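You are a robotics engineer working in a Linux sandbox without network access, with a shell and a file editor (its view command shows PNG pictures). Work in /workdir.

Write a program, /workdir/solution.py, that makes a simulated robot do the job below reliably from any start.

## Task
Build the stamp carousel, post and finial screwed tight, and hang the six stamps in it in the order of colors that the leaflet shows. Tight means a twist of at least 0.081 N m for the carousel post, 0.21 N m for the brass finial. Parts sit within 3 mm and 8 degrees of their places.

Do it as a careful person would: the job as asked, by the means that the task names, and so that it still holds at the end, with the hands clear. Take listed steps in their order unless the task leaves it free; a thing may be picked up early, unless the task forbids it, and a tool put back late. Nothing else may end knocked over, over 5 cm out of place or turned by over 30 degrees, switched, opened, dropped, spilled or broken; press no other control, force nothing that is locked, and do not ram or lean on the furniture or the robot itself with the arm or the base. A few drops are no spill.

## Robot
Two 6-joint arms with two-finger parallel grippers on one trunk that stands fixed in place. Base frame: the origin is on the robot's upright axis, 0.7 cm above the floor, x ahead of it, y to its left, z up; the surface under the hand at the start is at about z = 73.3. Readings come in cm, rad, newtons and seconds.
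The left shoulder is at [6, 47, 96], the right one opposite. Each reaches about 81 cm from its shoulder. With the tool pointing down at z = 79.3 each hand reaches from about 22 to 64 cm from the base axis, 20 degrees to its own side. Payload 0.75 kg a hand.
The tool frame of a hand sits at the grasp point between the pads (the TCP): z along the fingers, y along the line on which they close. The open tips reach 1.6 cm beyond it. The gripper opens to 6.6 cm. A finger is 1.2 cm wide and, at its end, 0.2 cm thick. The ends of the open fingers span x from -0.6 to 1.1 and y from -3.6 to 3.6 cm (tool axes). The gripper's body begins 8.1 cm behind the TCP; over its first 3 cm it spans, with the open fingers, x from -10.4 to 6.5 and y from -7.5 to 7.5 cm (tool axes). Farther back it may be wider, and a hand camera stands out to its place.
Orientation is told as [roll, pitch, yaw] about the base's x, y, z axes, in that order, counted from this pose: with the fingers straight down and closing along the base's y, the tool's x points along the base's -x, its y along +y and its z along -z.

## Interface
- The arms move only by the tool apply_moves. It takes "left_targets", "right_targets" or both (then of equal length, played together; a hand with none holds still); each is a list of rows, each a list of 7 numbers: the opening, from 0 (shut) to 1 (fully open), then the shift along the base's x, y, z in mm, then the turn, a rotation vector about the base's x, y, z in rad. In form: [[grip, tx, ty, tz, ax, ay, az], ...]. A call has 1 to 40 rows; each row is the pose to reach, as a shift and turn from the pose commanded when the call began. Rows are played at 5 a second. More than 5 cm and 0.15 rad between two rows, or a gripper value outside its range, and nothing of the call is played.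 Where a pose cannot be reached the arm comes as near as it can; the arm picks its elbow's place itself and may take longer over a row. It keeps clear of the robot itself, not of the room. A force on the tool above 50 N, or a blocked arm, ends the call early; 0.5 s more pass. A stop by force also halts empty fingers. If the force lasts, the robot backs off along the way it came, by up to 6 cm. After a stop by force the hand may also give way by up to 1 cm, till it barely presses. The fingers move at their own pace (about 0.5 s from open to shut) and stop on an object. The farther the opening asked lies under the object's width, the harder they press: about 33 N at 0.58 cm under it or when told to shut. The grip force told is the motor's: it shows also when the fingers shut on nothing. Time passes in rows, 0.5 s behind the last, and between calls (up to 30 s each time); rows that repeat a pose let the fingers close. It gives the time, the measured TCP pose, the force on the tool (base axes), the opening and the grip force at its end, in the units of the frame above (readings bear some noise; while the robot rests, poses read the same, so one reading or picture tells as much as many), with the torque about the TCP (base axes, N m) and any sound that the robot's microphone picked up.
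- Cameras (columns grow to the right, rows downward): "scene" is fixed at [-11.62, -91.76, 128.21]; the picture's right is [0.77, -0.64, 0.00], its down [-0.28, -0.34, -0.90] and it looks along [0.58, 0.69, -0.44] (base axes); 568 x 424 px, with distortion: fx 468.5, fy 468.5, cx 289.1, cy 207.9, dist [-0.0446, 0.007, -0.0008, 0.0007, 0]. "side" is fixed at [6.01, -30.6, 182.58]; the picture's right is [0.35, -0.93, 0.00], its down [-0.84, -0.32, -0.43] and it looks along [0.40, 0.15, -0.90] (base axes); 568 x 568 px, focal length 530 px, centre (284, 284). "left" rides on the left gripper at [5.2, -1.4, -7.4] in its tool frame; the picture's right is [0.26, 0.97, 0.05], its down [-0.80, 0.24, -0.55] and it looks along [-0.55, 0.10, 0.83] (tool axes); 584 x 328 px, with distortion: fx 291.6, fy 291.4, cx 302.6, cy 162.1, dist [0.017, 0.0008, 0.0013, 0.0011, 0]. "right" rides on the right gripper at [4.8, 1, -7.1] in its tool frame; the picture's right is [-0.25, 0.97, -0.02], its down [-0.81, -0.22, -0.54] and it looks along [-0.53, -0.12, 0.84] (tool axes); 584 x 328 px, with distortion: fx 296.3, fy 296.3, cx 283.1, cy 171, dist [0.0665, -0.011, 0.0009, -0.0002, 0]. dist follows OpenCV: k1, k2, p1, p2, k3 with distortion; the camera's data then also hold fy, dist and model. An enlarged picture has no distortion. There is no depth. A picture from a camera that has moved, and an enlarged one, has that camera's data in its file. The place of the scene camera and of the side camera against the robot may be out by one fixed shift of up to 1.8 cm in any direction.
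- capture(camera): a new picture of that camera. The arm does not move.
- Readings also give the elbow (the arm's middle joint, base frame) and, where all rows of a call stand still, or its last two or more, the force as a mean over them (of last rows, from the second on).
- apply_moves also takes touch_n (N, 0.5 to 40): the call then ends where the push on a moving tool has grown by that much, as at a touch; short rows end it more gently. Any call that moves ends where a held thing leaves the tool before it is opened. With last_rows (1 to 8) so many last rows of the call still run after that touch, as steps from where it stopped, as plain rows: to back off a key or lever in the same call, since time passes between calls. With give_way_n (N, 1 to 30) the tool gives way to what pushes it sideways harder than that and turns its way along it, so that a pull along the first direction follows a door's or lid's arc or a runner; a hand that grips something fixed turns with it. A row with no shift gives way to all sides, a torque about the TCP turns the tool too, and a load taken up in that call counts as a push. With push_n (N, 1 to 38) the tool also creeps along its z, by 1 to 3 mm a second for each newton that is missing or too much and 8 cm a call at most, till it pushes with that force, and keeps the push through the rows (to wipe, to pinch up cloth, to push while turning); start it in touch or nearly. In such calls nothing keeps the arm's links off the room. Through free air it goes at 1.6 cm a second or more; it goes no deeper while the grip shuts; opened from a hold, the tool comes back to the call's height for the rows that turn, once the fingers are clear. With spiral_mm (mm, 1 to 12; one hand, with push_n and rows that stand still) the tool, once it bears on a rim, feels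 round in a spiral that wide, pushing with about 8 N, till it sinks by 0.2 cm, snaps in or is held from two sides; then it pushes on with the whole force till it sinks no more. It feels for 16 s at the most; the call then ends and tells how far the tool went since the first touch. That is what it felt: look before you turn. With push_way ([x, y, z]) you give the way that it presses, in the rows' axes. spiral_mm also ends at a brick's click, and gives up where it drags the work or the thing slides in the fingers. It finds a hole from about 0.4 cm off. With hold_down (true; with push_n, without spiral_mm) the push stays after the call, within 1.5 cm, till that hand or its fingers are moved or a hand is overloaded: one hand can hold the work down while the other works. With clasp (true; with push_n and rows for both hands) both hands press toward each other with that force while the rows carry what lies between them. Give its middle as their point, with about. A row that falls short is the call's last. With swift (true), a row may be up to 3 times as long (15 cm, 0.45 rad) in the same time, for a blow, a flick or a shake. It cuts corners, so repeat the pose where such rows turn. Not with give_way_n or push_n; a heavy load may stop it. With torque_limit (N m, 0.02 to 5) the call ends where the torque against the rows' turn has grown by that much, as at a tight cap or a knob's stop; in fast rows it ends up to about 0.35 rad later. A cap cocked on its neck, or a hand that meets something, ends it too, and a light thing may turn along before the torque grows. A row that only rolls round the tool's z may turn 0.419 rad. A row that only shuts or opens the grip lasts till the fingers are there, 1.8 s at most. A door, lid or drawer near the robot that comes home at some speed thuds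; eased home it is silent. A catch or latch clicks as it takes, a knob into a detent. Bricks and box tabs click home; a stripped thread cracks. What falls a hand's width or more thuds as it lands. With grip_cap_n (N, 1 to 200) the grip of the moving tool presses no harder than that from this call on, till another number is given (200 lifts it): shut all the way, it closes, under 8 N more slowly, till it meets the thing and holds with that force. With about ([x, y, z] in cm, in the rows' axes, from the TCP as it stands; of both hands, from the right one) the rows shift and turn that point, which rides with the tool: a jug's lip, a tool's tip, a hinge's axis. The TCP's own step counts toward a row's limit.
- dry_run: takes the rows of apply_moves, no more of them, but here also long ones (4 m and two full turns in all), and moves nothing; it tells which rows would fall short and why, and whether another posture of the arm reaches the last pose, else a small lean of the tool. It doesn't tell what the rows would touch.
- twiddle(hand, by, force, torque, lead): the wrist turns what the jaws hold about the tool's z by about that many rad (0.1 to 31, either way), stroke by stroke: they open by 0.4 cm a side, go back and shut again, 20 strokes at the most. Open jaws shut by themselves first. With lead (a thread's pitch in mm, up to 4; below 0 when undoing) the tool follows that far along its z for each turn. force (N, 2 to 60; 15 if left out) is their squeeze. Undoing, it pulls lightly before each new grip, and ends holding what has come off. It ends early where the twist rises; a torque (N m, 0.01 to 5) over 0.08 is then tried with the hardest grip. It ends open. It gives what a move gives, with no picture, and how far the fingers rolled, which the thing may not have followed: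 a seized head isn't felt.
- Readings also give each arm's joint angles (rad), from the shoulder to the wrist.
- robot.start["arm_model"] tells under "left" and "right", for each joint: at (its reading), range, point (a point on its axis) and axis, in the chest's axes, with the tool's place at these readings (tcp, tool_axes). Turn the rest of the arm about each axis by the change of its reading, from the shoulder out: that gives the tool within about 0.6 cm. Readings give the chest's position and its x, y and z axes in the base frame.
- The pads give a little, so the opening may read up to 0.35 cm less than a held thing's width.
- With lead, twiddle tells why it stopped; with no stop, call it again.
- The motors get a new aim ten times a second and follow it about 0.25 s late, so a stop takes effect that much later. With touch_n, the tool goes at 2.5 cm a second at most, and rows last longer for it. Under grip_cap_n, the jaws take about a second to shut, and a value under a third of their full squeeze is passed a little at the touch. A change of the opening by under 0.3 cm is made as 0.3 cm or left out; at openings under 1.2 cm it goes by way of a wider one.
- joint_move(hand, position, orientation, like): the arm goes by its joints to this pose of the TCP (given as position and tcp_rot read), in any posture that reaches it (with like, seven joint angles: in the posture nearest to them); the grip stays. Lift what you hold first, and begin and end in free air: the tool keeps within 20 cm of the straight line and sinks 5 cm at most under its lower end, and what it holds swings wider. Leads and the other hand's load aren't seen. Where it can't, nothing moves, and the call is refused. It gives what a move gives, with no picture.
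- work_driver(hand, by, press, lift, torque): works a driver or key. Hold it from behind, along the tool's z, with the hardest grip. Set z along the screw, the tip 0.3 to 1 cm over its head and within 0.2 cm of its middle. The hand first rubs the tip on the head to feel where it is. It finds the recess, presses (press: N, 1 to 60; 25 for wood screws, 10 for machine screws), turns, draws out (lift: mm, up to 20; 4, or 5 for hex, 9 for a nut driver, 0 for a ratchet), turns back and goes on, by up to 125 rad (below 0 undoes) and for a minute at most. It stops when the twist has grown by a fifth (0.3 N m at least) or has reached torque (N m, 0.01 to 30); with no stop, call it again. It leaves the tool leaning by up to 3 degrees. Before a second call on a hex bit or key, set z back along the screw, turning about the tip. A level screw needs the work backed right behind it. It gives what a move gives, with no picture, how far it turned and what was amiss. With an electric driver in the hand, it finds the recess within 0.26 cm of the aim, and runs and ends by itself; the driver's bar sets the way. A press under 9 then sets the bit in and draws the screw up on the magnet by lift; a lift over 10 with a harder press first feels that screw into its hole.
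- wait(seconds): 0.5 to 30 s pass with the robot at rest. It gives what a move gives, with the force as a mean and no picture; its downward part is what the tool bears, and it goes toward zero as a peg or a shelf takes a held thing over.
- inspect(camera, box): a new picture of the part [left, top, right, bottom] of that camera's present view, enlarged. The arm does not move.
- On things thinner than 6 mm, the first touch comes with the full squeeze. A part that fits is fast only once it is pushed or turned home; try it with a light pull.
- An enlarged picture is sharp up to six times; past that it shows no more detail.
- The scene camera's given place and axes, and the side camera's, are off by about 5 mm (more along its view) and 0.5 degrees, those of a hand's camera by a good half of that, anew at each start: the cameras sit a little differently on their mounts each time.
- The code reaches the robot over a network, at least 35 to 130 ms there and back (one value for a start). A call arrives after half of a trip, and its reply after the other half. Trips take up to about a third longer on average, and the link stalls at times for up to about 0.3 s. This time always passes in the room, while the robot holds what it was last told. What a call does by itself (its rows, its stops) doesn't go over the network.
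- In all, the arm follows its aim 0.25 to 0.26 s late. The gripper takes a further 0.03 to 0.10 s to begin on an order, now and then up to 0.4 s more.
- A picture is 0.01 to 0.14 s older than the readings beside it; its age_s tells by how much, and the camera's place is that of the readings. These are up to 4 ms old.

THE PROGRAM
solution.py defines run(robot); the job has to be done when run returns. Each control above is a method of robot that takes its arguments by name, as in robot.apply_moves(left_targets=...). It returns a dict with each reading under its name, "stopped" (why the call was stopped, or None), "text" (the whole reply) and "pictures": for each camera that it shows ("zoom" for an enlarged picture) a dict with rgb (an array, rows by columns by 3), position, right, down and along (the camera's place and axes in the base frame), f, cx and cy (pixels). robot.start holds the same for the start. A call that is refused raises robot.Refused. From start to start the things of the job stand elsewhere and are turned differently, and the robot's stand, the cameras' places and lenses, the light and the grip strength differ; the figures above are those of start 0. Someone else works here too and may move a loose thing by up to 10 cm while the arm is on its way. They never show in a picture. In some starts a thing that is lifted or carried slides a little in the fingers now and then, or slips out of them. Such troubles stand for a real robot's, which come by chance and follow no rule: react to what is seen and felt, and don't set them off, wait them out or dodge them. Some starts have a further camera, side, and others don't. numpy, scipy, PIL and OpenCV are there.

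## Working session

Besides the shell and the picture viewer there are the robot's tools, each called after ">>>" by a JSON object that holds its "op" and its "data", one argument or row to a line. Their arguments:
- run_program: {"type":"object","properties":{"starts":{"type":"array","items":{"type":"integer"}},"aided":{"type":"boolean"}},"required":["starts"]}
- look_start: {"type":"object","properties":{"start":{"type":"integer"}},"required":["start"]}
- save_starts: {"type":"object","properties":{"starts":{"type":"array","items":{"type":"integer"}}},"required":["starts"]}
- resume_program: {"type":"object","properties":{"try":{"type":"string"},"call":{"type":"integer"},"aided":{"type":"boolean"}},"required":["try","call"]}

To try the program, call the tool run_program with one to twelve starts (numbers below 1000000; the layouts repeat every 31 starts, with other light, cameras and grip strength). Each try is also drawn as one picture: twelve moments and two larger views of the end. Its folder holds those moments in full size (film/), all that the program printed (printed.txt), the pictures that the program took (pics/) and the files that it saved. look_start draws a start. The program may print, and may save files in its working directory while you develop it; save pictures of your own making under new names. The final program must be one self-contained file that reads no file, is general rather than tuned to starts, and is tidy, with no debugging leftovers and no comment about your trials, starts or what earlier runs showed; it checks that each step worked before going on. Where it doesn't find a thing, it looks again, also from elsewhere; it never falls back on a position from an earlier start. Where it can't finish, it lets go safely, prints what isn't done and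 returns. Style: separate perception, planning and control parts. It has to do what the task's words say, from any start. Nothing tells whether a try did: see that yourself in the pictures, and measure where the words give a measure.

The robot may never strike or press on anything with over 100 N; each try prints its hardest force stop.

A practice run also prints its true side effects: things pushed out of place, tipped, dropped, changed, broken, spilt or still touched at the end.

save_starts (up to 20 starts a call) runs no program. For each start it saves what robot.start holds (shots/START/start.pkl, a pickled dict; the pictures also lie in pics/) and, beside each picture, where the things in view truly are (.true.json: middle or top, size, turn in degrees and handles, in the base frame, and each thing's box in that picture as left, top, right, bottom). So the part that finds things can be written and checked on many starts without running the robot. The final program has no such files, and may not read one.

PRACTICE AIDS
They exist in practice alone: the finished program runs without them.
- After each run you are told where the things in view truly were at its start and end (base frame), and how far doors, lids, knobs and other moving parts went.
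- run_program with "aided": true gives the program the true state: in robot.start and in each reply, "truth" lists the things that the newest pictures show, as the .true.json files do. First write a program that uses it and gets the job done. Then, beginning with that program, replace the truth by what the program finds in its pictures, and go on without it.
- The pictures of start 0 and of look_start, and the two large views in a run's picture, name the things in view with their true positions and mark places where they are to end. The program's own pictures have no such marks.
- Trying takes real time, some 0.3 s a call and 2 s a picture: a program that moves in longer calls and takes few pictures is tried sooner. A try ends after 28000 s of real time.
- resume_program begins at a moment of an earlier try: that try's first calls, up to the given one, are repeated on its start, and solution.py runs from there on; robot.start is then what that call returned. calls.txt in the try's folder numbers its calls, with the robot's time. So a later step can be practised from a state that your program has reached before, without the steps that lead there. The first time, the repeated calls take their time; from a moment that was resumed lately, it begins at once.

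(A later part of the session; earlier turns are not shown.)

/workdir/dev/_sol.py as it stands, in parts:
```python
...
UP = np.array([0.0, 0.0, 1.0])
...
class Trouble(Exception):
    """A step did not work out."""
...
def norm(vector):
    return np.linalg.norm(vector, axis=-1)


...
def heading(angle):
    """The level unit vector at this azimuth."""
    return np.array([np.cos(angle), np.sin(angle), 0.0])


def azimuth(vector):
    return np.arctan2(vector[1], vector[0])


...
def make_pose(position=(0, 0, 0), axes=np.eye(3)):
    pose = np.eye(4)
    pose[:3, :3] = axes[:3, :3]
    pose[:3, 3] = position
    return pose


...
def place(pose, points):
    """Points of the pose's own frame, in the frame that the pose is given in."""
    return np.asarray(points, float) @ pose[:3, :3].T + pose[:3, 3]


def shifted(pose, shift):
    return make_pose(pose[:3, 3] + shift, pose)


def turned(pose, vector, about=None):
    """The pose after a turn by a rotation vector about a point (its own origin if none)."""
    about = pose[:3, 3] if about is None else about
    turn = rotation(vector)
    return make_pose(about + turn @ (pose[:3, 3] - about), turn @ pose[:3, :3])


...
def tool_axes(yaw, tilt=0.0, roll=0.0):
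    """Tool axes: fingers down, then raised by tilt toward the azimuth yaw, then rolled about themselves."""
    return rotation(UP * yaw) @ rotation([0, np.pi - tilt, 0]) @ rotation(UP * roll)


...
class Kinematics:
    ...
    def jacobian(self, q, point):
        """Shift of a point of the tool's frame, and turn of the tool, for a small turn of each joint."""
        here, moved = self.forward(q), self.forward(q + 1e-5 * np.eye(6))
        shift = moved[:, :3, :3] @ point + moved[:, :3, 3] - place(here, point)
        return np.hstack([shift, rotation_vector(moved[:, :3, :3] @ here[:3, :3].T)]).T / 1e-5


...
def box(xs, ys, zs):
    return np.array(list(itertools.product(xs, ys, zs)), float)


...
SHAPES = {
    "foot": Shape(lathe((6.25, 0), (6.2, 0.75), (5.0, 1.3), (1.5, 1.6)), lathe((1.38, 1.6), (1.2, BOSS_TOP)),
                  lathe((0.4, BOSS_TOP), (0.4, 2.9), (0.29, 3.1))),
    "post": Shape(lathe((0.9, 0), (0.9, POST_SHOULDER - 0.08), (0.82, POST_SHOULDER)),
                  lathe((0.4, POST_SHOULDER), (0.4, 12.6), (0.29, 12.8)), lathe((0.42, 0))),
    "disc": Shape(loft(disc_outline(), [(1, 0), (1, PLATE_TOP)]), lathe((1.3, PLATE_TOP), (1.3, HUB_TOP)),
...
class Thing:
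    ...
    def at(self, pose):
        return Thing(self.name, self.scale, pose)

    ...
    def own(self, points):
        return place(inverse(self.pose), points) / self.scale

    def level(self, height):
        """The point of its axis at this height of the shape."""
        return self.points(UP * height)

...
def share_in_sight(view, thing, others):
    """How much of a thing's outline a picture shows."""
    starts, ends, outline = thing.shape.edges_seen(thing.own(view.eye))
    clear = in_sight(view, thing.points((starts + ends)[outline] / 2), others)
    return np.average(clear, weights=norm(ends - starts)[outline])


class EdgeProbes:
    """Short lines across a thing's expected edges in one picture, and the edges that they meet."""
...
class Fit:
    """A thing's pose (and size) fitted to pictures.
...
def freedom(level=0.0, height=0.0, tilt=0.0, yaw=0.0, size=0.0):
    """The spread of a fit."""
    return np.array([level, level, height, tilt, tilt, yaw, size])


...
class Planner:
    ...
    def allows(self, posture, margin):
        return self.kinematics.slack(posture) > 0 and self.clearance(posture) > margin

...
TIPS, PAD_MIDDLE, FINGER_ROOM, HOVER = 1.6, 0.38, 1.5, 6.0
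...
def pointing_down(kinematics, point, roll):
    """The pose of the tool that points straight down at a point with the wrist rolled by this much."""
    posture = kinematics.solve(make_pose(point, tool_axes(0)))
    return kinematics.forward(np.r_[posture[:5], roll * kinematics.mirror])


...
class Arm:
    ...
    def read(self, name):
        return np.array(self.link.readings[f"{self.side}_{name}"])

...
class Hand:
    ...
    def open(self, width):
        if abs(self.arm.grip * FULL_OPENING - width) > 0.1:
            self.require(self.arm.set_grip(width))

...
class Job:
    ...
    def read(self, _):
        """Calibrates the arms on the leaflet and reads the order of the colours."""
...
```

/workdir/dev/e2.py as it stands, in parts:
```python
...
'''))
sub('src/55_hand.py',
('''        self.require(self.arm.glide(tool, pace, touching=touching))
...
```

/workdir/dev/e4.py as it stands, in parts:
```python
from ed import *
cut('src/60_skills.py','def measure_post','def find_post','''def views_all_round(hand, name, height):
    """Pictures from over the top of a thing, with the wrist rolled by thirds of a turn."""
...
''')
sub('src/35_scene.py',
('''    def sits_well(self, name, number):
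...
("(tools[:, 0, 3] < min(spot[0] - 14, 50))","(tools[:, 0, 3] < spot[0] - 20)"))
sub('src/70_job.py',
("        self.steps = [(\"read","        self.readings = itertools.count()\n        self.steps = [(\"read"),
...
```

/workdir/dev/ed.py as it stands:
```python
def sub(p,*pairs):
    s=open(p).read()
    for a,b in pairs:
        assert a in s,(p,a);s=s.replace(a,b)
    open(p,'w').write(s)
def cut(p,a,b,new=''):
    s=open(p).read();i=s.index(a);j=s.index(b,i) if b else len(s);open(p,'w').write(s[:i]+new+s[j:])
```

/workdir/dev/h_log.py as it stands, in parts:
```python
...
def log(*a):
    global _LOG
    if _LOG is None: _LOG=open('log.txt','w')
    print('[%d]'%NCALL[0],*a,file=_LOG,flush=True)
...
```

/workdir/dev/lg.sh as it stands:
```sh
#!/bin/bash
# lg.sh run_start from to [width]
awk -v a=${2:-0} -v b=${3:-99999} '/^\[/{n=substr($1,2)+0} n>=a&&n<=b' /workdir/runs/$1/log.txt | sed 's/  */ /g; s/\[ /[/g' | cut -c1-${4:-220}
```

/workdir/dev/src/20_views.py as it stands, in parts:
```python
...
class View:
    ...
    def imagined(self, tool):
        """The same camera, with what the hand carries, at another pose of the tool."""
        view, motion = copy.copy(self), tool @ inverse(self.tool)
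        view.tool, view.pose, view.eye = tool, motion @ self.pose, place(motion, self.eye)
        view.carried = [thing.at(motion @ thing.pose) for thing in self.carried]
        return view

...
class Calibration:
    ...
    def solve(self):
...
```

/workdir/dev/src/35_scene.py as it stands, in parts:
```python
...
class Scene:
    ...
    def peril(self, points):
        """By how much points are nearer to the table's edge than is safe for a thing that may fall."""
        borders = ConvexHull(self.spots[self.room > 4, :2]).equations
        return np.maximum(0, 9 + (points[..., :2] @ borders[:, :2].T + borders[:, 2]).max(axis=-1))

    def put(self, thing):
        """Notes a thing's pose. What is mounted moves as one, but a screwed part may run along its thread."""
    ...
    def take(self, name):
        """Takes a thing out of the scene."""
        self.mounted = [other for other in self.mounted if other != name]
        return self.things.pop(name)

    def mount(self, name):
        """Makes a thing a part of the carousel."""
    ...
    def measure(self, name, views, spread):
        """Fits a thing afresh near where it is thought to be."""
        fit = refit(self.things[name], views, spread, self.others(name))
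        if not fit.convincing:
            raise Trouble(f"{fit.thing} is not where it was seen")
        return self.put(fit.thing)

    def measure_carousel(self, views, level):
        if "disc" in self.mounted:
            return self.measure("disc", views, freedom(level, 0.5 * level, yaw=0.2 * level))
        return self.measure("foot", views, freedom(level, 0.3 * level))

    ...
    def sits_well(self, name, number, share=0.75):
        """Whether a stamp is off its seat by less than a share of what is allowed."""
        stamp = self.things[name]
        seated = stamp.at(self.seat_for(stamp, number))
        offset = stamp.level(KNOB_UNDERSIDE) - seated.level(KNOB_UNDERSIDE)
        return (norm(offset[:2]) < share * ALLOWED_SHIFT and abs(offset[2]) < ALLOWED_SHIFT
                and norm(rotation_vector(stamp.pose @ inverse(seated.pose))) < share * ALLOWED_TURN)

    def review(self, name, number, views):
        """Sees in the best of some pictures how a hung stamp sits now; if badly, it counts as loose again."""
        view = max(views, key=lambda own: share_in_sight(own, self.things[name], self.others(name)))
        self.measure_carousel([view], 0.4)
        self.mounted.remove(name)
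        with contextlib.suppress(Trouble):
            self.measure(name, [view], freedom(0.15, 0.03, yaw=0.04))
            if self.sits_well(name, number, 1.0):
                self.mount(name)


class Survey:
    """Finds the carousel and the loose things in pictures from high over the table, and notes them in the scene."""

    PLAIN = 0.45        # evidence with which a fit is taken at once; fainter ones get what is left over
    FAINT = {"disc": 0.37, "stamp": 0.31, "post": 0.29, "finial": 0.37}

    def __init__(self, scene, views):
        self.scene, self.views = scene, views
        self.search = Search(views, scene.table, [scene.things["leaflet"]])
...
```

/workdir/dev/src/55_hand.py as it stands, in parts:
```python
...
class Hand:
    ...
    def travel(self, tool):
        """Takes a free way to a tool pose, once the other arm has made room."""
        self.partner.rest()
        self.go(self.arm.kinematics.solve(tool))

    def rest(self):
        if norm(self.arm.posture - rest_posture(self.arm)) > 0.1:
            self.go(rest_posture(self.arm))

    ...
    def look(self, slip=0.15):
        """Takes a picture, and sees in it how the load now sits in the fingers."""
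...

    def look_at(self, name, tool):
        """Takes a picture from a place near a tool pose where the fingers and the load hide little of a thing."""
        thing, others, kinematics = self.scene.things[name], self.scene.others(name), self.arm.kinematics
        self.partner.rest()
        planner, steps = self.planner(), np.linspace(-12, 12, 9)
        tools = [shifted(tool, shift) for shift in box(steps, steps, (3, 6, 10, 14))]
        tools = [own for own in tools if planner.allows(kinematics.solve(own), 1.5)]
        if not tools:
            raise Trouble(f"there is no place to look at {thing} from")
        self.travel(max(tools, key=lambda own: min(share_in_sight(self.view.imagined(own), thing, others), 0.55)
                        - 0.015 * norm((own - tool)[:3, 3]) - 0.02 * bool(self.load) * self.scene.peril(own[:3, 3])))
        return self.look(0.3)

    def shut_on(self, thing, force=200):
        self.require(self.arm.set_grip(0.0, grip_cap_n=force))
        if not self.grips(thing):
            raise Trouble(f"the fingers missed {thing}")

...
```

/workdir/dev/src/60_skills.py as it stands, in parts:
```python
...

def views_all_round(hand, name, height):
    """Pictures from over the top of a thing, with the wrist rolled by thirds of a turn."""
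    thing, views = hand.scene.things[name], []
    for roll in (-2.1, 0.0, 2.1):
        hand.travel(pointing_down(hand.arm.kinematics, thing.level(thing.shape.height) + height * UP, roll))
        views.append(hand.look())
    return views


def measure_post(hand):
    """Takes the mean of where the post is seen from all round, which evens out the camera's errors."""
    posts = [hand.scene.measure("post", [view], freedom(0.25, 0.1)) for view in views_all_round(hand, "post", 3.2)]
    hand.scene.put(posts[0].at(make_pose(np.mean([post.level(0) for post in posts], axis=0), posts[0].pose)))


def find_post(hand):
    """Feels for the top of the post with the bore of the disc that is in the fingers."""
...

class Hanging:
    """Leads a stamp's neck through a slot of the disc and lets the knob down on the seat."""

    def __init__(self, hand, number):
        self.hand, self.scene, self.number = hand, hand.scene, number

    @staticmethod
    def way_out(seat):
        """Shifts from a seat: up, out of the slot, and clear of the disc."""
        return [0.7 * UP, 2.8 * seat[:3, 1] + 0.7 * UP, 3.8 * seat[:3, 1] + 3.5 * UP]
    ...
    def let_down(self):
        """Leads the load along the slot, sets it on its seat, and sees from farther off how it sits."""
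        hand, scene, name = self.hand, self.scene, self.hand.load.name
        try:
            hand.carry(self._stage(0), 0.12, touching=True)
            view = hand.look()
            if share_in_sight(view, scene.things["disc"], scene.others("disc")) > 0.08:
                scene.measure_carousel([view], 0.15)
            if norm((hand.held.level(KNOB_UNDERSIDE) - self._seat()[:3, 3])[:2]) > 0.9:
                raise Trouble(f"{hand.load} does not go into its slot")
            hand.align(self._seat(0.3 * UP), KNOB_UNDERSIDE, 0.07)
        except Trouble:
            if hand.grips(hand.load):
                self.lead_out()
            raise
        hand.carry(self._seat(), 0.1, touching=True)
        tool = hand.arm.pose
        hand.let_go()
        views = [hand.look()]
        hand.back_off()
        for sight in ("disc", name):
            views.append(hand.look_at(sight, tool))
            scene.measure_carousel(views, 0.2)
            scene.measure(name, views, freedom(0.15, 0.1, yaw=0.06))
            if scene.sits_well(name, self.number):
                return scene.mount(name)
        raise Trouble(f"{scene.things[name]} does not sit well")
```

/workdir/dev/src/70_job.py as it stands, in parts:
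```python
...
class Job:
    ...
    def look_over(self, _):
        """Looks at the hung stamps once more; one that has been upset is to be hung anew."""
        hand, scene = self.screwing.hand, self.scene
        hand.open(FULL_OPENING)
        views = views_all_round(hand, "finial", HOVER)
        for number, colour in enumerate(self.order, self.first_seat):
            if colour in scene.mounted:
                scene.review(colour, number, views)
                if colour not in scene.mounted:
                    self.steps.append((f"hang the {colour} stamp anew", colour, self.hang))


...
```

```bash
cd /workdir/dev && cat > t27.py <<'E'
# true yaw change of an upright stamp when gripped, against the grasp's yaw in the stamp's frame
import re,glob,numpy as np,os,sys
R=[]
for d in sorted(glob.glob('/workdir/runs/0[34]*_start*')):
    if not os.path.isfile(d+'/log.txt'): continue
    L=open(d+'/log.txt').read().split('\n');last=None;pend=None
    for l in L:
        m=re.search(r'fit q(\S+) s(\S+) (red|green|blue|yellow|black|white|orange|purple|\w+) p\[.*?\] lean\[(.*?)\] yaw(\S+) .*Tyaw (\S+) tilt (\d+)',l)
        if m and m.group(3) not in('foot','post','disc','finial'):
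            cur=(m.group(3),float(m.group(5)),float(m.group(6)),int(m.group(7)))
            if pend is not None and len(pend)==2 and pend[0][0]==cur[0]: pend.append(cur)
            last=cur
        elif m and pend is None: last=None
        m=re.search(r'shut (\S+) ',l)
        if m and last: pend=[last,float(m.group(1))]
        m=re.search(r'in hand \[.*?\] \[(.*?)\]',l)
        if m and pend is not None:
            if len(pend)==3 and pend[0][3]<3: R.append((d[14:],l.split()[0],pend[0][0],pend[1],(pend[2][2]-pend[0][2]+90)%180-90,pend[2][3],float(m.group(1).split()[0])))
            pend=None
        if 'HOP' in l: pend=None
print(len(R),np.unique([abs(r[4]) for r in R],return_counts=True))
for r in R:
    if abs(r[4])>2: print(r)
E
python3 t27.py; grep -h "VERDICT" ../runs/0[34]*/log.txt | cut -c1-80 | awk '{print $5,$6,$7}' | tr '\n' ' '; echo; grep -h "SITS" ../runs/0[34]*/log.txt | sed 's/.*TRUE.*yaw \(-*[0-9]*\) tilt.*/\1/' | grep -v SITS | sort -n | uniq -c | tr '\n' ';'
```

```text
302 (array([ 0.,  1.,  2.,  5.,  7., 10.]), array([234,  63,   2,   1,   1,   1]))
('034_start5', '[1238]', 'black', -0.16, 10.0, 1, 10.9)
('038_start19', '[857]', 'red', -0.14, -5.0, 0, -23.2)
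('041_start25', '[720]', 'green', -0.13, 7.0, 0, -32.3)
[1.1 1. 0. [1. 1. 0.] [1.6 7. 0. [1.7 1. 0. [1.1 2. 0. [0.8 1. 0. [2.5 1. 0. [1.5 2. 0. [1.3 2. 0. [1.7 2. 0. 
      2 -6;      2 -4;      3 -3;     13 -2;     69 -1;      5 -0;    122 0;     47 1;     10 2;      1 3;      1 4;      1 6;      2 7;      1 10;
```

```bash
cd /workdir/dev && grep "SITS" ../runs/0[34]*/log.txt | grep -E "yaw -?([4-9]|[1-9][0-9]) tilt" | cut -c9-150; ./lg.sh 041_start25 835 872 150 | grep -v "move err\|go \(left\|right\)\|disc p" | head -40
```

```text
034_start5/log.txt:[1250]    SITS True [ 0.4  0.3 -1.7] [ 0.   0.1 -0.1] TRUE tan 0.6 rad 0.5 dz -1.5 yaw 10 tilt 0
035_start11/log.txt:[996]    SITS True [ 0.1 -0.3 -1.7] [-0.4  0.5  4.3] TRUE tan -0.6 rad 0.9 dz -1.4 yaw 6 tilt 0
035_start12/log.txt:[873]    SITS True [-0.1  0.7 -0.5] [-0.1 -0.  -0.3] TRUE tan -0.4 rad 1.0 dz -1.4 yaw -4 tilt 0
038_start18/log.txt:[552]    SITS True [ 0.2  0.7 -1.1] [-0.1  0.   2.7] TRUE tan -1.0 rad 0.4 dz -1.4 yaw 4 tilt 0
038_start23/log.txt:[686]    SITS True [-0.1  1.6 -1.3] [-0.1 -0.4 -2.7] TRUE tan 0.7 rad 1.5 dz -1.4 yaw -4 tilt 0
041_start25/log.txt:[745]    SITS True [ 0.8  0.4 -1.4] [ 0.  -0.1  1.1] TRUE tan -0.1 rad 1.0 dz -1.5 yaw 7 tilt 0
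041_start25/log.txt:[871]    SITS True [ 0.3  0.1 -0.6] [-0.2 -0.1 -1. ] TRUE tan 0.1 rad 1.0 dz -1.5 yaw -6 tilt 0
041_start25/log.txt:[1000]    SITS True [ 0.1  0.3 -1.4] [ 0.  -0.   1.3] TRUE tan -0.1 rad 1.0 dz -1.5 yaw 7 tilt 0
041_start25/log.txt:[1000]    SITS True [ 0.6  0.3 -0.8] [-0.   0.  -1.2] TRUE tan 0.1 rad 1.0 dz -1.5 yaw -6 tilt 0
[837] HOP red right tilt 45 cost 5.1 [37.77 -12.94 82.29] True
[841] fit q0.55 s0.5 red p[54.81 -2.23 73.12] lean[0.49 1.93] yaw-5 s1.017 d [1.2 -1.5 -2.3] vsT [1 -2 -1] Tyaw 174 tilt 0
[841] fit q0.68 s0.5 red p[54.82 -2.11 73.01] lean[0.82 2.46] yaw-6 s1.017 d [1.5 0. -3.5] vsT [2 -1 -2] Tyaw 174 tilt 0
[845] fit q0.60 s1.2 red p[54.82 -2.12 73.01] lean[1.11 2.25] yaw-6 s1.017 d [0.1 -0.2 0. ] vsT [2 -1 -2] Tyaw 174 tilt 0
[846] settle True 1 [0.6 0.4 1. ]
[847] shut -0.13 right p[55.04 -2.03 79.69] lean[3.95 38.88] F[0.5 -0.8 3.9] M[-0.19 0.21 0.31] w2.41 g31
[850] fit q0.51 s0.6 red p[54.91 -2.04 77.98] lean[0.98 1.38] yaw-5 s1.017 d [0.1 0.8 1.1] vsT [2 -2 -1] Tyaw 174 tilt 0
[850] fit q0.51 s0.6 red p[54.91 -2.05 77.98] lean[0.94 1.45] yaw-5 s1.017 d [0.1 0.8 1.1] vsT [2 -2 -1] Tyaw 174 tilt 0
[850] fit q0.54 s0.6 red p[54.92 -2.02 77.97] lean[1.07 1.44] yaw-5 s1.017 d [0.2 1. 4.4] vsT [2 -1 -1] Tyaw 174 tilt 0
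[850] fit q0.20 s0.4 red p[54.84 -2.26 77.03] lean[-0.17 -0.18] yaw-4 s1.017 d [-1.3 -2.3 -1.4] vsT [0 -5 -11] Tyaw 174 tilt 0
[850] in hand [0.62 0.01 0.91] [-40.1 -0.2 -40.9] w 2.41
[853] fit q0.43 s0.6 red p[43.83 -19.1 85.2 ] lean[0.18 0.75] yaw-16 s1.017 d [0.1 0.3 -0.5] vsT [2 -1 -1] Tyaw 158 tilt 2
[853] fit q0.37 s0.6 red p[43.82 -19.13 85.19] lean[0.42 1.06] yaw-19 s1.017 d [0.1 0.1 -0.6] vsT [2 -1 -1] Tyaw 158 tilt 2
[853] fit q0.43 s0.6 red p[43.83 -19.11 85.19] lean[0.23 0.8 ] yaw-16 s1.017 d [0.1 0.3 3. ] vsT [2 -1 -1] Tyaw 158 tilt 2
[853] fit q0.45 s0.6 red p[43.82 -19.12 85.19] lean[0.41 1.05] yaw-16 s1.017 d [0.1 0.3 6.4] vsT [2 -1 -1] Tyaw 158 tilt 2
[853] in hand [0.62 -0. 0.99] [-40.8 -0.3 -40.3] w 2.41
[857] fit q0.31 s0.6 red p[36.95 -15.83 83.05] lean[1.44 -0.27] yaw-17 s1.017 d [0.4 -0.3 -0.1] vsT [2 -1 0] Tyaw 158 tilt 3
[857] fit q0.40 s0.6 red p[36.98 -15.8 83.05] lean[1.03 -0.75] yaw-18 s1.017 d [0.5 -0.3 -0.1] vsT [2 -1 0] Tyaw 158 tilt 3
[857] fit q0.33 s0.6 red p[37.04 -15.71 82.9 ] lean[1.26 0.41] yaw-16 s1.017 d [1.3 1.3 2. ] vsT [3 0 -2] Tyaw 158 tilt 3
[857] fit q0.21 s0.5 red p[36.98 -15.89 82.37] lean[-0.08 -1.6 ] yaw-16 s1.017 d [-0.2 -1.6 0.2] vsT [2 -3 -7] Tyaw 158 tilt 3
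[857] in hand [0.64 -0.1 0.98] [-40.7 -1.6 -40.3] w 2.41
[858] settle True 1 [-0. 0.7 0.3]
[861] fit q0.51 s0.5 red p[37.66 -13.05 83.08] lean[-1.49 -1.18] yaw-15 s1.017 d [-0.8 -0.7 0.7] vsT [2 -1 0] Tyaw 160 tilt 4
[861] fit q0.61 s0.5 red p[37.72 -12.98 83.07] lean[-2.04 -1.69] yaw-15 s1.017 d [-0.6 -0.3 0.6] vsT [2 -1 0] Tyaw 160 tilt 4
[861] fit q0.50 s0.5 red p[37.66 -13.06 83.05] lean[-1.29 -0.54] yaw-15 s1.017 d [-0.7 -0.5 3.9] vsT [2 -1 0] Tyaw 160 tilt 4
[861] fit q0.17 s0.4 red p[37.61 -13.08 82.18] lean[-0.28 0.59] yaw-16 s1.017 d [-0.6 0. -1.3] vsT [2 0 -9] Tyaw 160 tilt 4
[861] in hand [0.68 0. 0.84] [-39.7 -0.5 -41.3] w 2.41
[862] settle True 1 [0.5 -0.3 -0.2]
[871] fit q0.47 s1.0 red p[37.68 -12.96 82.23] lean[-0.07 0.16] yaw-17 s1.017 d [0.4 -0.3 -1. ] vsT [2 -1 0] Tyaw 159 tilt 0
[871] fit q0.46 s1.0 red p[37.68 -12.95 82.22] lean[-0.07 0.16] yaw-17 s1.017 d [0.5 -0.2 -1.1] vsT [2 -1 0] Tyaw 159 tilt 0
[871] SITS True [0.3 0.1 -0.6] [-0.2 -0.1 -1. ] TRUE tan 0.1 rad 1.0 dz -1.5 yaw -6 tilt 0
[872] STEP hang the black stamp cpu 44
[872] HOP black left tilt 33 cost 2.4 [34.01 -9.16 82.29] True
```

```bash
cd /workdir/dev && cat src/00_head.py; grep -n "def " src/10_geom.py; grep -n -A8 "def tool_axes" src/10_geom.py; sed -n 1,75p src/20_views.py; cat src/40_plan.py; grep -n -A32 "def building_site" src/44_transfers.py
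```

```text
"""Builds the stamp carousel and hangs the six stamps in the leaflet's order of colours.

The file has five parts: geometry, perception, planning, control and the job itself.
Lengths are in cm, angles in rad, poses are 4 x 4 matrices in the base frame.
"""
import collections
import contextlib
import copy
import functools
import itertools

import cv2
import numpy as np
from scipy.ndimage import distance_transform_edt
from scipy.optimize import least_squares, linear_sum_assignment
from scipy.spatial import ConvexHull, cKDTree
from scipy.spatial.transform import Rotation

SIDES = ("left", "right")
OUTWARD = {"left": 1.0, "right": -1.0}
PARTS = ("foot", "post", "disc", "finial")
COLOURS = ("red", "yellow", "green", "blue", "white", "black")
UP = np.array([0.0, 0.0, 1.0])
FULL_OPENING = 6.6
ALLOWED_SHIFT, ALLOWED_TURN = 0.3, np.radians(8)


class Trouble(Exception):
    """A step did not work out."""


class OutOfReach(Trouble):
    """No arm can take a thing to where it is wanted."""


class Surprise(Trouble):
    """From near by, a thing is seen to lie otherwise than the plan has it."""


5:def norm(vector):
9:def unit(vector):
14:def wrap(angle, period=2 * np.pi):
18:def heading(angle):
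23:def azimuth(vector):
27:def rotation(vector):
31:def rotation_vector(matrix):
35:def make_pose(position=(0, 0, 0), axes=np.eye(3)):
42:def inverse(pose):
46:def place(pose, points):
51:def shifted(pose, shift):
55:def turned(pose, vector, about=None):
62:def turn_onto(direction, goal):
68:def lean(pose, direction=UP):
73:def upright(position, yaw=0.0):
77:def tool_axes(yaw, tilt=0.0, roll=0.0):
82:def between(start, goal, shares):
92:def axis_turns(axis, angles):
109:    def __init__(self, model, chest):
120:    def _forearm_axes(self, q):
123:    def elbow_and_wrist(self, q):
128:    def forward(self, q):
137:    def solve(self, pose):
152:    def slack(self, q):
157:    def jacobian(self, q, point):
77:def tool_axes(yaw, tilt=0.0, roll=0.0):
78-    """Tool axes: fingers down, then raised by tilt toward the azimuth yaw, then rolled about themselves."""
79-    return rotation(UP * yaw) @ rotation([0, np.pi - tilt, 0]) @ rotation(UP * roll)
80-
81-
82-def between(start, goal, shares):
83-    """Poses on the straight way from start to goal."""
84-    shares = np.asarray(shares, float)[:, None]
85-    poses = np.tile(np.eye(4), (len(shares), 1, 1))
# ======================================================================================
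# Perception: pictures and self-calibration
# ======================================================================================

class ArmErrors:
    """What separates an arm's readings from the truth: the joints' zeros and the camera's seat."""

    SPREAD = np.r_[np.radians([0.4, 0.4, 0.4, 2.0, 1.5, 4.0]), 0.2, 0.2, 0.5, np.radians([0.25, 0.25, 0.25])]

    def __init__(self, kinematics):
        self.kinematics = kinematics
        self.values = np.zeros(12)

    @property
    def joints(self):
        return self.values[:6]

    @property
    def seat(self):
        return make_pose(self.values[6:9], rotation(self.values[9:]))


class View:
    """A picture of a hand's camera, freed of distortion, with the pose that it was taken from."""

    TONES = (20 * np.sqrt(np.arange(256) + 12.0)).astype(np.float32)

    def __init__(self, picture, errors, motors, mount, opening):
        self.focal = np.array([picture["f"], picture.get("fy", picture["f"])])
        self.centre = np.array([picture["cx"], picture["cy"]]) - 0.5
        self.size = np.array(picture["rgb"].shape[1::-1])
        matrix = np.array([[self.focal[0], 0, self.centre[0]], [0, self.focal[1], self.centre[1]], [0, 0, 1]])
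        source = cv2.initUndistortRectifyMap(matrix, np.array(picture.get("dist", np.zeros(5)), float), None,
                                             matrix, tuple(self.size), cv2.CV_32FC2)[0]
        self.rgb = cv2.remap(np.asarray(picture["rgb"], np.uint8), source, None, cv2.INTER_CUBIC,
                             borderMode=cv2.BORDER_REPLICATE)
        self.errors, self.motors, self.mount, self.opening = errors, motors, mount, opening
        self.carried = []
        self.given = inverse(errors.kinematics.forward(motors)) @ stated_pose(picture)
        self.update()

    def update(self):
        """Works the camera's and the tool's true poses out from the arm's errors as now known."""
        camera = self.errors.kinematics.forward(self.motors + self.errors.joints) @ self.given
        self.tool = camera @ inverse(self.mount)
        self.pose = camera @ self.errors.seat
        self.eye = self.pose[:3, 3]

    def imagined(self, tool):
        """The same camera, with what the hand carries, at another pose of the tool."""
        view, motion = copy.copy(self), tool @ inverse(self.tool)
        view.tool, view.pose, view.eye = tool, motion @ self.pose, place(motion, self.eye)
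        view.carried = [thing.at(motion @ thing.pose) for thing in self.carried]
        return view

    def project(self, points):
        local = (points - self.eye) @ self.pose[:3, :3]
        return local[..., :2] / np.maximum(local[..., 2:], 0.2) * self.focal + self.centre

    def rays(self, pixels):
        flat = (pixels - self.centre) / self.focal
        return unit(flat @ self.pose[:3, :2].T + self.pose[:3, 2])

    def on_plane(self, pixels, point, normal=UP):
        rays = self.rays(pixels)
        return self.eye + rays * ((point - self.eye) @ normal / (rays @ normal))[..., None]

    def shows(self, point, margin=0.0):
        """Whether a point is inside the picture's frame, by a margin in cm."""
        depth, pixel = (point - self.eye) @ self.pose[:3, 2], self.project(point)
        return depth > 2 and min(*pixel, *(self.size - pixel)) > margin * self.focal[0] / depth

    def softened(self, pixels):
        """The picture with its dark tones spread out, blurred to suit steps of so many pixels."""
        return cv2.GaussianBlur(cv2.LUT(self.rgb, self.TONES), (0, 0), max(0.7, 0.5 * pixels))
# ======================================================================================
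# Planning: free ways for an arm
# ======================================================================================

def hand_points(kinematics, posture, opening=FULL_OPENING):
    """Points all over a hand and its forearm, for the other arm to keep away from."""
    corners = np.vstack([hand_solid(opening).corners, HAND_CAMERA.corners]).reshape(-1, 4, 3)
    pairs = (corners[:, None] + corners[:, :, None]).reshape(-1, 3) / 2
    forearm = np.linspace(*kinematics.elbow_and_wrist(posture), 10)[:, None] + box(*[(-2, 2)] * 3)
    return np.vstack([place(kinematics.forward(posture), np.unique(pairs, axis=0)), forearm.reshape(-1, 3)])


class Planner:
    """Clearances and routes for one arm with its fingers at one opening; `load` is posed in the tool frame."""

    MARGIN, LEAST_MARGIN = 2.5, 0.8
    STAND_FRONT, STAND_TOP = 16.0, 94.0

    def __init__(self, kinematics, obstacles, floor, opening=FULL_OPENING, load=None):
        self.kinematics, self.obstacles, self.floor, self.load = kinematics, obstacles, floor, load
        self.solids = (hand_solid(round(opening, 1)), HAND_CAMERA)
        self.corners = np.vstack([solid.corners for solid in self.solids] + ([load.skin] if load else []))

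    def clearance(self, posture):
        pose = self.kinematics.forward(posture)
        corners = place(pose, self.corners)
        gaps = [6.0, (corners[:, 2] + (self.corners[:, 2] > 0)).min() - self.floor,
                np.maximum(corners[:, 0] - self.STAND_FRONT, corners[:, 2] - self.STAND_TOP).min()]
        if len(self.obstacles):
            elbow, wrist = self.kinematics.elbow_and_wrist(posture)
            shares = np.clip((self.obstacles - elbow) @ (wrist - elbow) / self.kinematics.forearm ** 2, 0, 1)
            gaps.append(norm(self.obstacles - elbow - shares[:, None] * (wrist - elbow)).min() - 4.0)
            near = place(inverse(pose), self.obstacles)
            near = near[((near > self.corners.min(axis=0) - 4) & (near < self.corners.max(axis=0) + 4)).all(axis=1)]
            if len(near):
                gaps += [solid.distance(near).min() for solid in self.solids]
                if self.load:
                    gaps.append(self.load.shape.solid.distance(self.load.own(near)).min())
        return min(gaps)

    def allows(self, posture, margin):
        return self.kinematics.slack(posture) > 0 and self.clearance(posture) > margin

    def route(self, start, goal):
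        """The shortest of some arched ways between two postures that is free; None if none is."""
        first, last = (self.clearance(posture) - 0.2 for posture in (start, goal))
        for margin, roundabout in ((self.MARGIN, False), (self.LEAST_MARGIN, False), (self.LEAST_MARGIN, True)):
            ways = [self._chain([start, *rise, *fall[::-1], goal]) for rise, fall
                    in itertools.product(self._exits(start, roundabout), self._exits(goal, roundabout))]
            for way in sorted(ways, key=len):
                tools = self.kinematics.forward(way)[:, :3, 3]
                needed = np.minimum(first + 0.25 * np.maximum(0, norm(tools - tools[0]) - 3),
                                    last + 0.25 * np.maximum(0, norm(tools - tools[-1]) - 3))
                order = np.argsort(np.arange(len(way)) % 7, kind="stable")
                if all(self.clearance(way[k]) >= min(needed[k], margin) for k in order):
                    return way[1:]
        return None

    def _exits(self, posture, roundabout):
        """Ways to leave a posture: directly, upward, backward, drawn in toward the shoulder; else also sideways."""
        pose = self.kinematics.forward(posture)
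        back, inward = -pose[:3, 2], unit((self.kinematics.shoulder - pose[:3, 3]) * [1, 1, 0])
        ways = [[4 * UP], [9 * UP], [15 * UP], [22 * UP], [8 * UP + 8 * inward], [7 * back, 7 * back + 12 * UP],
                [6 * UP, 8 * UP + 16 * inward], [12 * UP, 18 * UP + 14 * inward]]
        exits = [[]]
        if roundabout:
            asides = [2 * UP + size * np.cross(UP, inward) for size in (-16, -8, 8, 16)]
            ways += [[aside + 3 * inward, aside + 4 * UP + 18 * inward] for aside in asides]
            exits += [[posture - angle * np.eye(6)[1]] for angle in (0.15, 0.3)]
        exits += [list(self.kinematics.solve(np.array([shifted(pose, shift) for shift in way]))) for way in ways]
        return [way for way in exits if all(self.kinematics.slack(own) > -0.05 for own in way)]

    def _chain(self, postures):
        chain = [postures[0]]
        for a, b in zip(postures, postures[1:]):
            chain += list(np.linspace(a, b, 2 + int(norm((b - a) * [50, 50, 35, 20, 20, 10]) / 1.5))[1:])
        return np.array(chain)


236:def building_site(scene, arms):
237-    """Where the foot is to stand: one arm must reach it from straight above, and the stamps must get to it.
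238-
239-    The foot is slid there, so the way has to be over bare table.
240-    """
241-    foot, here = scene.things["foot"], scene.things["foot"].level(0)
242-    radius = foot.shape.radius * foot.scale
243-
244-    def nearest(point):
245-        return min((arm.kinematics for arm in arms), key=lambda own: norm(own.shoulder - point))
246-
247-    builder = nearest(scene.things["post"].middle)
248-    hanger = nearest(np.mean([scene.things[name].middle for name in COLOURS], axis=0))
249-    bare = scene.room * (scene.spots[:, 2] < scene.table + BOARD_THICKNESS / 2)
250-    things, spots = cKDTree(scene.obstacles("foot")[:, :2]), cKDTree(scene.spots[:, :2])
251-    sites = np.vstack([here, scene.spots[bare > radius + 1.0]])
252-    tools = np.array([pointing_down(builder, site + (16.5 * foot.scale + HOVER + 0.5) * UP, 0.0) for site in sites])
253-    costs = (effort(builder, builder.solve(tools)) + 0.01 * norm(sites - here) + 0.8 * (norm(sites - here) > 0)
254-             + 0.02 * np.maximum(0, norm((sites - builder.shoulder)[:, :2]) - 47) ** 2
255-             + 0.015 * np.maximum(0, norm((sites - hanger.shoulder)[:, :2]) - 56) ** 2
256-             + 0.04 * np.maximum(0, radius + 8 - things.query(sites[:, :2])[0]) ** 2
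257-             + 0.1 * np.maximum(0, radius + 5 - bare[spots.query(sites[:, :2])[1]]) ** 2)
258-    for site in sites[np.argsort(costs)[:np.isfinite(costs).sum()]]:
259-        way = np.linspace(here, site, 20)[:, :2]
260-        room = np.minimum(bare[spots.query(way)[1]] + 0.5, things.query(way)[0] - 0.5)
261-        if room.min() >= min(radius + 0.5, room[0] - 0.3):
262-            return site
263-    raise Trouble("there is no free place for the carousel within reach")
264-
265-
266-def all_round(point):
267-    """Upright poses at a point, for a thing whose turn about its axis is free."""
268-    return [shifted(pose, point) for pose in yawed(np.eye(4), 12)]
```

```bash
cd /workdir/dev && cp -r src src_bak8 && python3 - <<'E'
from ed import *
cut('src/55_hand.py','    def look_at(self, name, tool):','    def shut_on(','''    def look_from(self, tools, worth):
        """Takes a picture from the free one of some tool poses whose view is worth most."""
        self.partner.rest()
        planner = self.planner()
        tools = [tool for tool in tools if planner.allows(self.arm.kinematics.solve(tool), 1.5)]
        if not tools:
            raise Trouble(f"the {self.arm.side} arm has no free place to look from")
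        self.travel(max(tools, key=lambda tool: worth(self.view.imagined(tool, self.arm.opening))))
        return self.look(0.3)

    def look_at(self, name, tool):
        """Takes a picture from a place near a tool pose where the fingers and the load hide little of a thing."""
        thing, others, steps = self.scene.things[name], self.scene.others(name), np.linspace(-12, 12, 9)

        def worth(view):
            return (min(share_in_sight(view, thing, others), 0.55) - 0.015 * norm((view.tool - tool)[:3, 3])
                    - 0.02 * bool(self.load) * self.scene.peril(view.tool[:3, 3]))

        return self.look_from([shifted(tool, shift) for shift in box(steps, steps, (3, 6, 10, 14))], worth)

''')
sub('src/20_views.py',('''    def imagined(self, tool):
        """The same camera, with what the hand carries, at another pose of the tool."""''','''    def imagined(self, tool, opening):
        """The same camera, with what the hand carries, at another pose of the tool and opening of the fingers."""'''),
('view.tool, view.pose, view.eye = tool, motion @ self.pose, place(motion, self.eye)','view.tool, view.pose, view.eye, view.opening = tool, motion @ self.pose, place(motion, self.eye), opening'))
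sub('src/60_skills.py',('''def views_all_round(hand, name, height):
    """Pictures from over the top of a thing, with the wrist rolled by thirds of a turn."""
    thing, views = hand.scene.things[name], []
    for roll in (-2.1, 0.0, 2.1):
        hand.travel(pointing_down(hand.arm.kinematics, thing.level(thing.shape.height) + height * UP, roll))
        views.append(hand.look())
    return views


def measure_post(hand):
    """Takes the mean of where the post is seen from all round, which evens out the camera's errors."""
    posts = [hand.scene.measure("post", [view], freedom(0.25, 0.1)) for view in views_all_round(hand, "post", 3.2)]
''','''def measure_post(hand):
    """Takes the mean of where the post is seen from all round, which evens out the camera's errors."""
    top, posts = hand.scene.things["post"].level(SHAPES["post"].height), []
    for roll in (-2.1, 0.0, 2.1):
        hand.travel(pointing_down(hand.arm.kinematics, top + 3.2 * UP, roll))
        posts.append(hand.scene.measure("post", [hand.look()], freedom(0.25, 0.1)))
'''),
('''class Hanging:
''','''def look_under_rim(hand, name):
    """A picture of the disc in which the block of a stamp that hangs under it shows best how it is turned."""
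    scene = hand.scene
    stamp, disc = scene.things[name], scene.things["disc"]
    top, outward = stamp.level(stamp.shape.height), heading(azimuth(stamp.middle - disc.middle))

    def worth(view):
        probes = EdgeProbes(view, stamp, scene.others(name), 60)
        motion = norm(probes.jacobian[:, 5]) * np.sqrt(probes.share / max(len(probes.points), 1))
        return motion * min(share_in_sight(view, disc, scene.others("disc")), 0.45)

    return hand.look_from([make_pose(top + out * outward + height * UP, tool_axes(azimuth(outward) + turn))
                           for out, height, turn in box((-3, 0, 3, 6), (5, 9), np.arange(8) * np.pi / 4)], worth)


class Hanging:
'''),
('freedom(0.15, 0.1, yaw=0.06))','freedom(0.15, 0.1, yaw=0.03))'))
cut('src/35_scene.py','    def review(self, name, number, views):','class Survey:','''    def review(self, name, number, view):
        """Sees how a hung stamp sits and is turned now; if badly, it counts as loose again."""
        self.measure_carousel([view], 0.4)
        stamp = self.take(name)
        fits = [Fit(stamp.at(turned(stamp.pose, yaw * UP)), [view], freedom(0.15, 0.05, yaw=0.05), self.others()).solve()
                for yaw in (0.0, -0.1, 0.1, -0.2, 0.2)]
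        fit = max(fits, key=lambda own: own.quality + 0.03 * (own is fits[0]))
        self.put(fit.thing)
        if fit.convincing and self.sits_well(name, number):
            self.mount(name)


''')
sub('src/70_job.py',('''        views = views_all_round(hand, "finial", HOVER)
''',''),('scene.review(colour, number, views)','scene.review(colour, number, look_under_rim(hand, colour))'))
E
echo 041_start25/ck_989.pkl > resume.txt; ./build.sh h_log.py h2.py; sed -n '985,992p' ../runs/041_start25/calls.txt | cut -c1-100
```

```text
2628 /workdir/solution.py
985 1369.4 s apply_moves
986 1371.9 s apply_moves
987 1373.0 s wait
988 1373.1 s capture
989 1374.5 s wait
990 1375.9 s apply_moves
991 1381.6 s apply_moves
992 1388.0 s apply_moves
```

>>> {"op": "resume_program", "data": {
  "try": "041_start25",
  "call": 989,
  "aided": true
}}

```text
start 25: the program ran to its end; ended at 1502 s after 85 calls; force stops 0; side effects: none; picture: runs/042_start25/film.png
truly, at the start (base frame, cm): carousel foot middle [53.0, -9.1, 74.7], turned -156.0 degrees; stamp holder disc middle [51.1, -30.2, 74.6], turned 89.0 degrees; red office stamp middle [61.3, 29.2, 77.1], turned -170.0 degrees; yellow office stamp middle [47.5, 29.7, 77.1], turned -61.0 degrees; green office stamp middle [55.9, 26.7, 77.1], turned 8.0 degrees; blue office stamp middle [62.7, 10.1, 77.1], turned 120.0 degrees; white office stamp middle [44.1, 9.7, 77.1], turned -160.0 degrees; black office stamp middle [56.6, 10.0, 77.1], turned -141.0 degrees; carousel post middle [34.5, -35.1, 80.3], turned -106.0 degrees; brass finial middle [53.3, -50.6, 74.8], turned -166.0 degrees; carousel board middle [45.3, -43.0, 73.9], turned -81.0 degrees
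truly, at the end (base frame, cm): carousel foot middle [39.0, -7.6, 74.7], turned -177.0 degrees; stamp holder disc middle [38.9, -7.6, 87.1], turned 75.0 degrees; red office stamp middle [37.6, -12.8, 85.6], turned 159.0 degrees; yellow office stamp middle [42.7, -11.4, 85.6], turned -136.0 degrees; green office stamp middle [44.0, -6.2, 85.6], turned -74.0 degrees; blue office stamp middle [40.3, -2.4, 85.6], turned 164.0 degrees; white office stamp middle [35.2, -3.9, 85.6], turned -136.0 degrees; black office stamp middle [33.8, -9.0, 85.6], turned -68.0 degrees; carousel post middle [39.0, -7.6, 82.1], turned -117.0 degrees; brass finial middle [39.0, -7.6, 88.9], turned -31.0 degrees; carousel board middle [45.3, -43.0, 73.9], turned -81.0 degrees
left: [] worst mm/yaw/tilt [1.1 7.  0. ] order [1 1 1 1 1]
```

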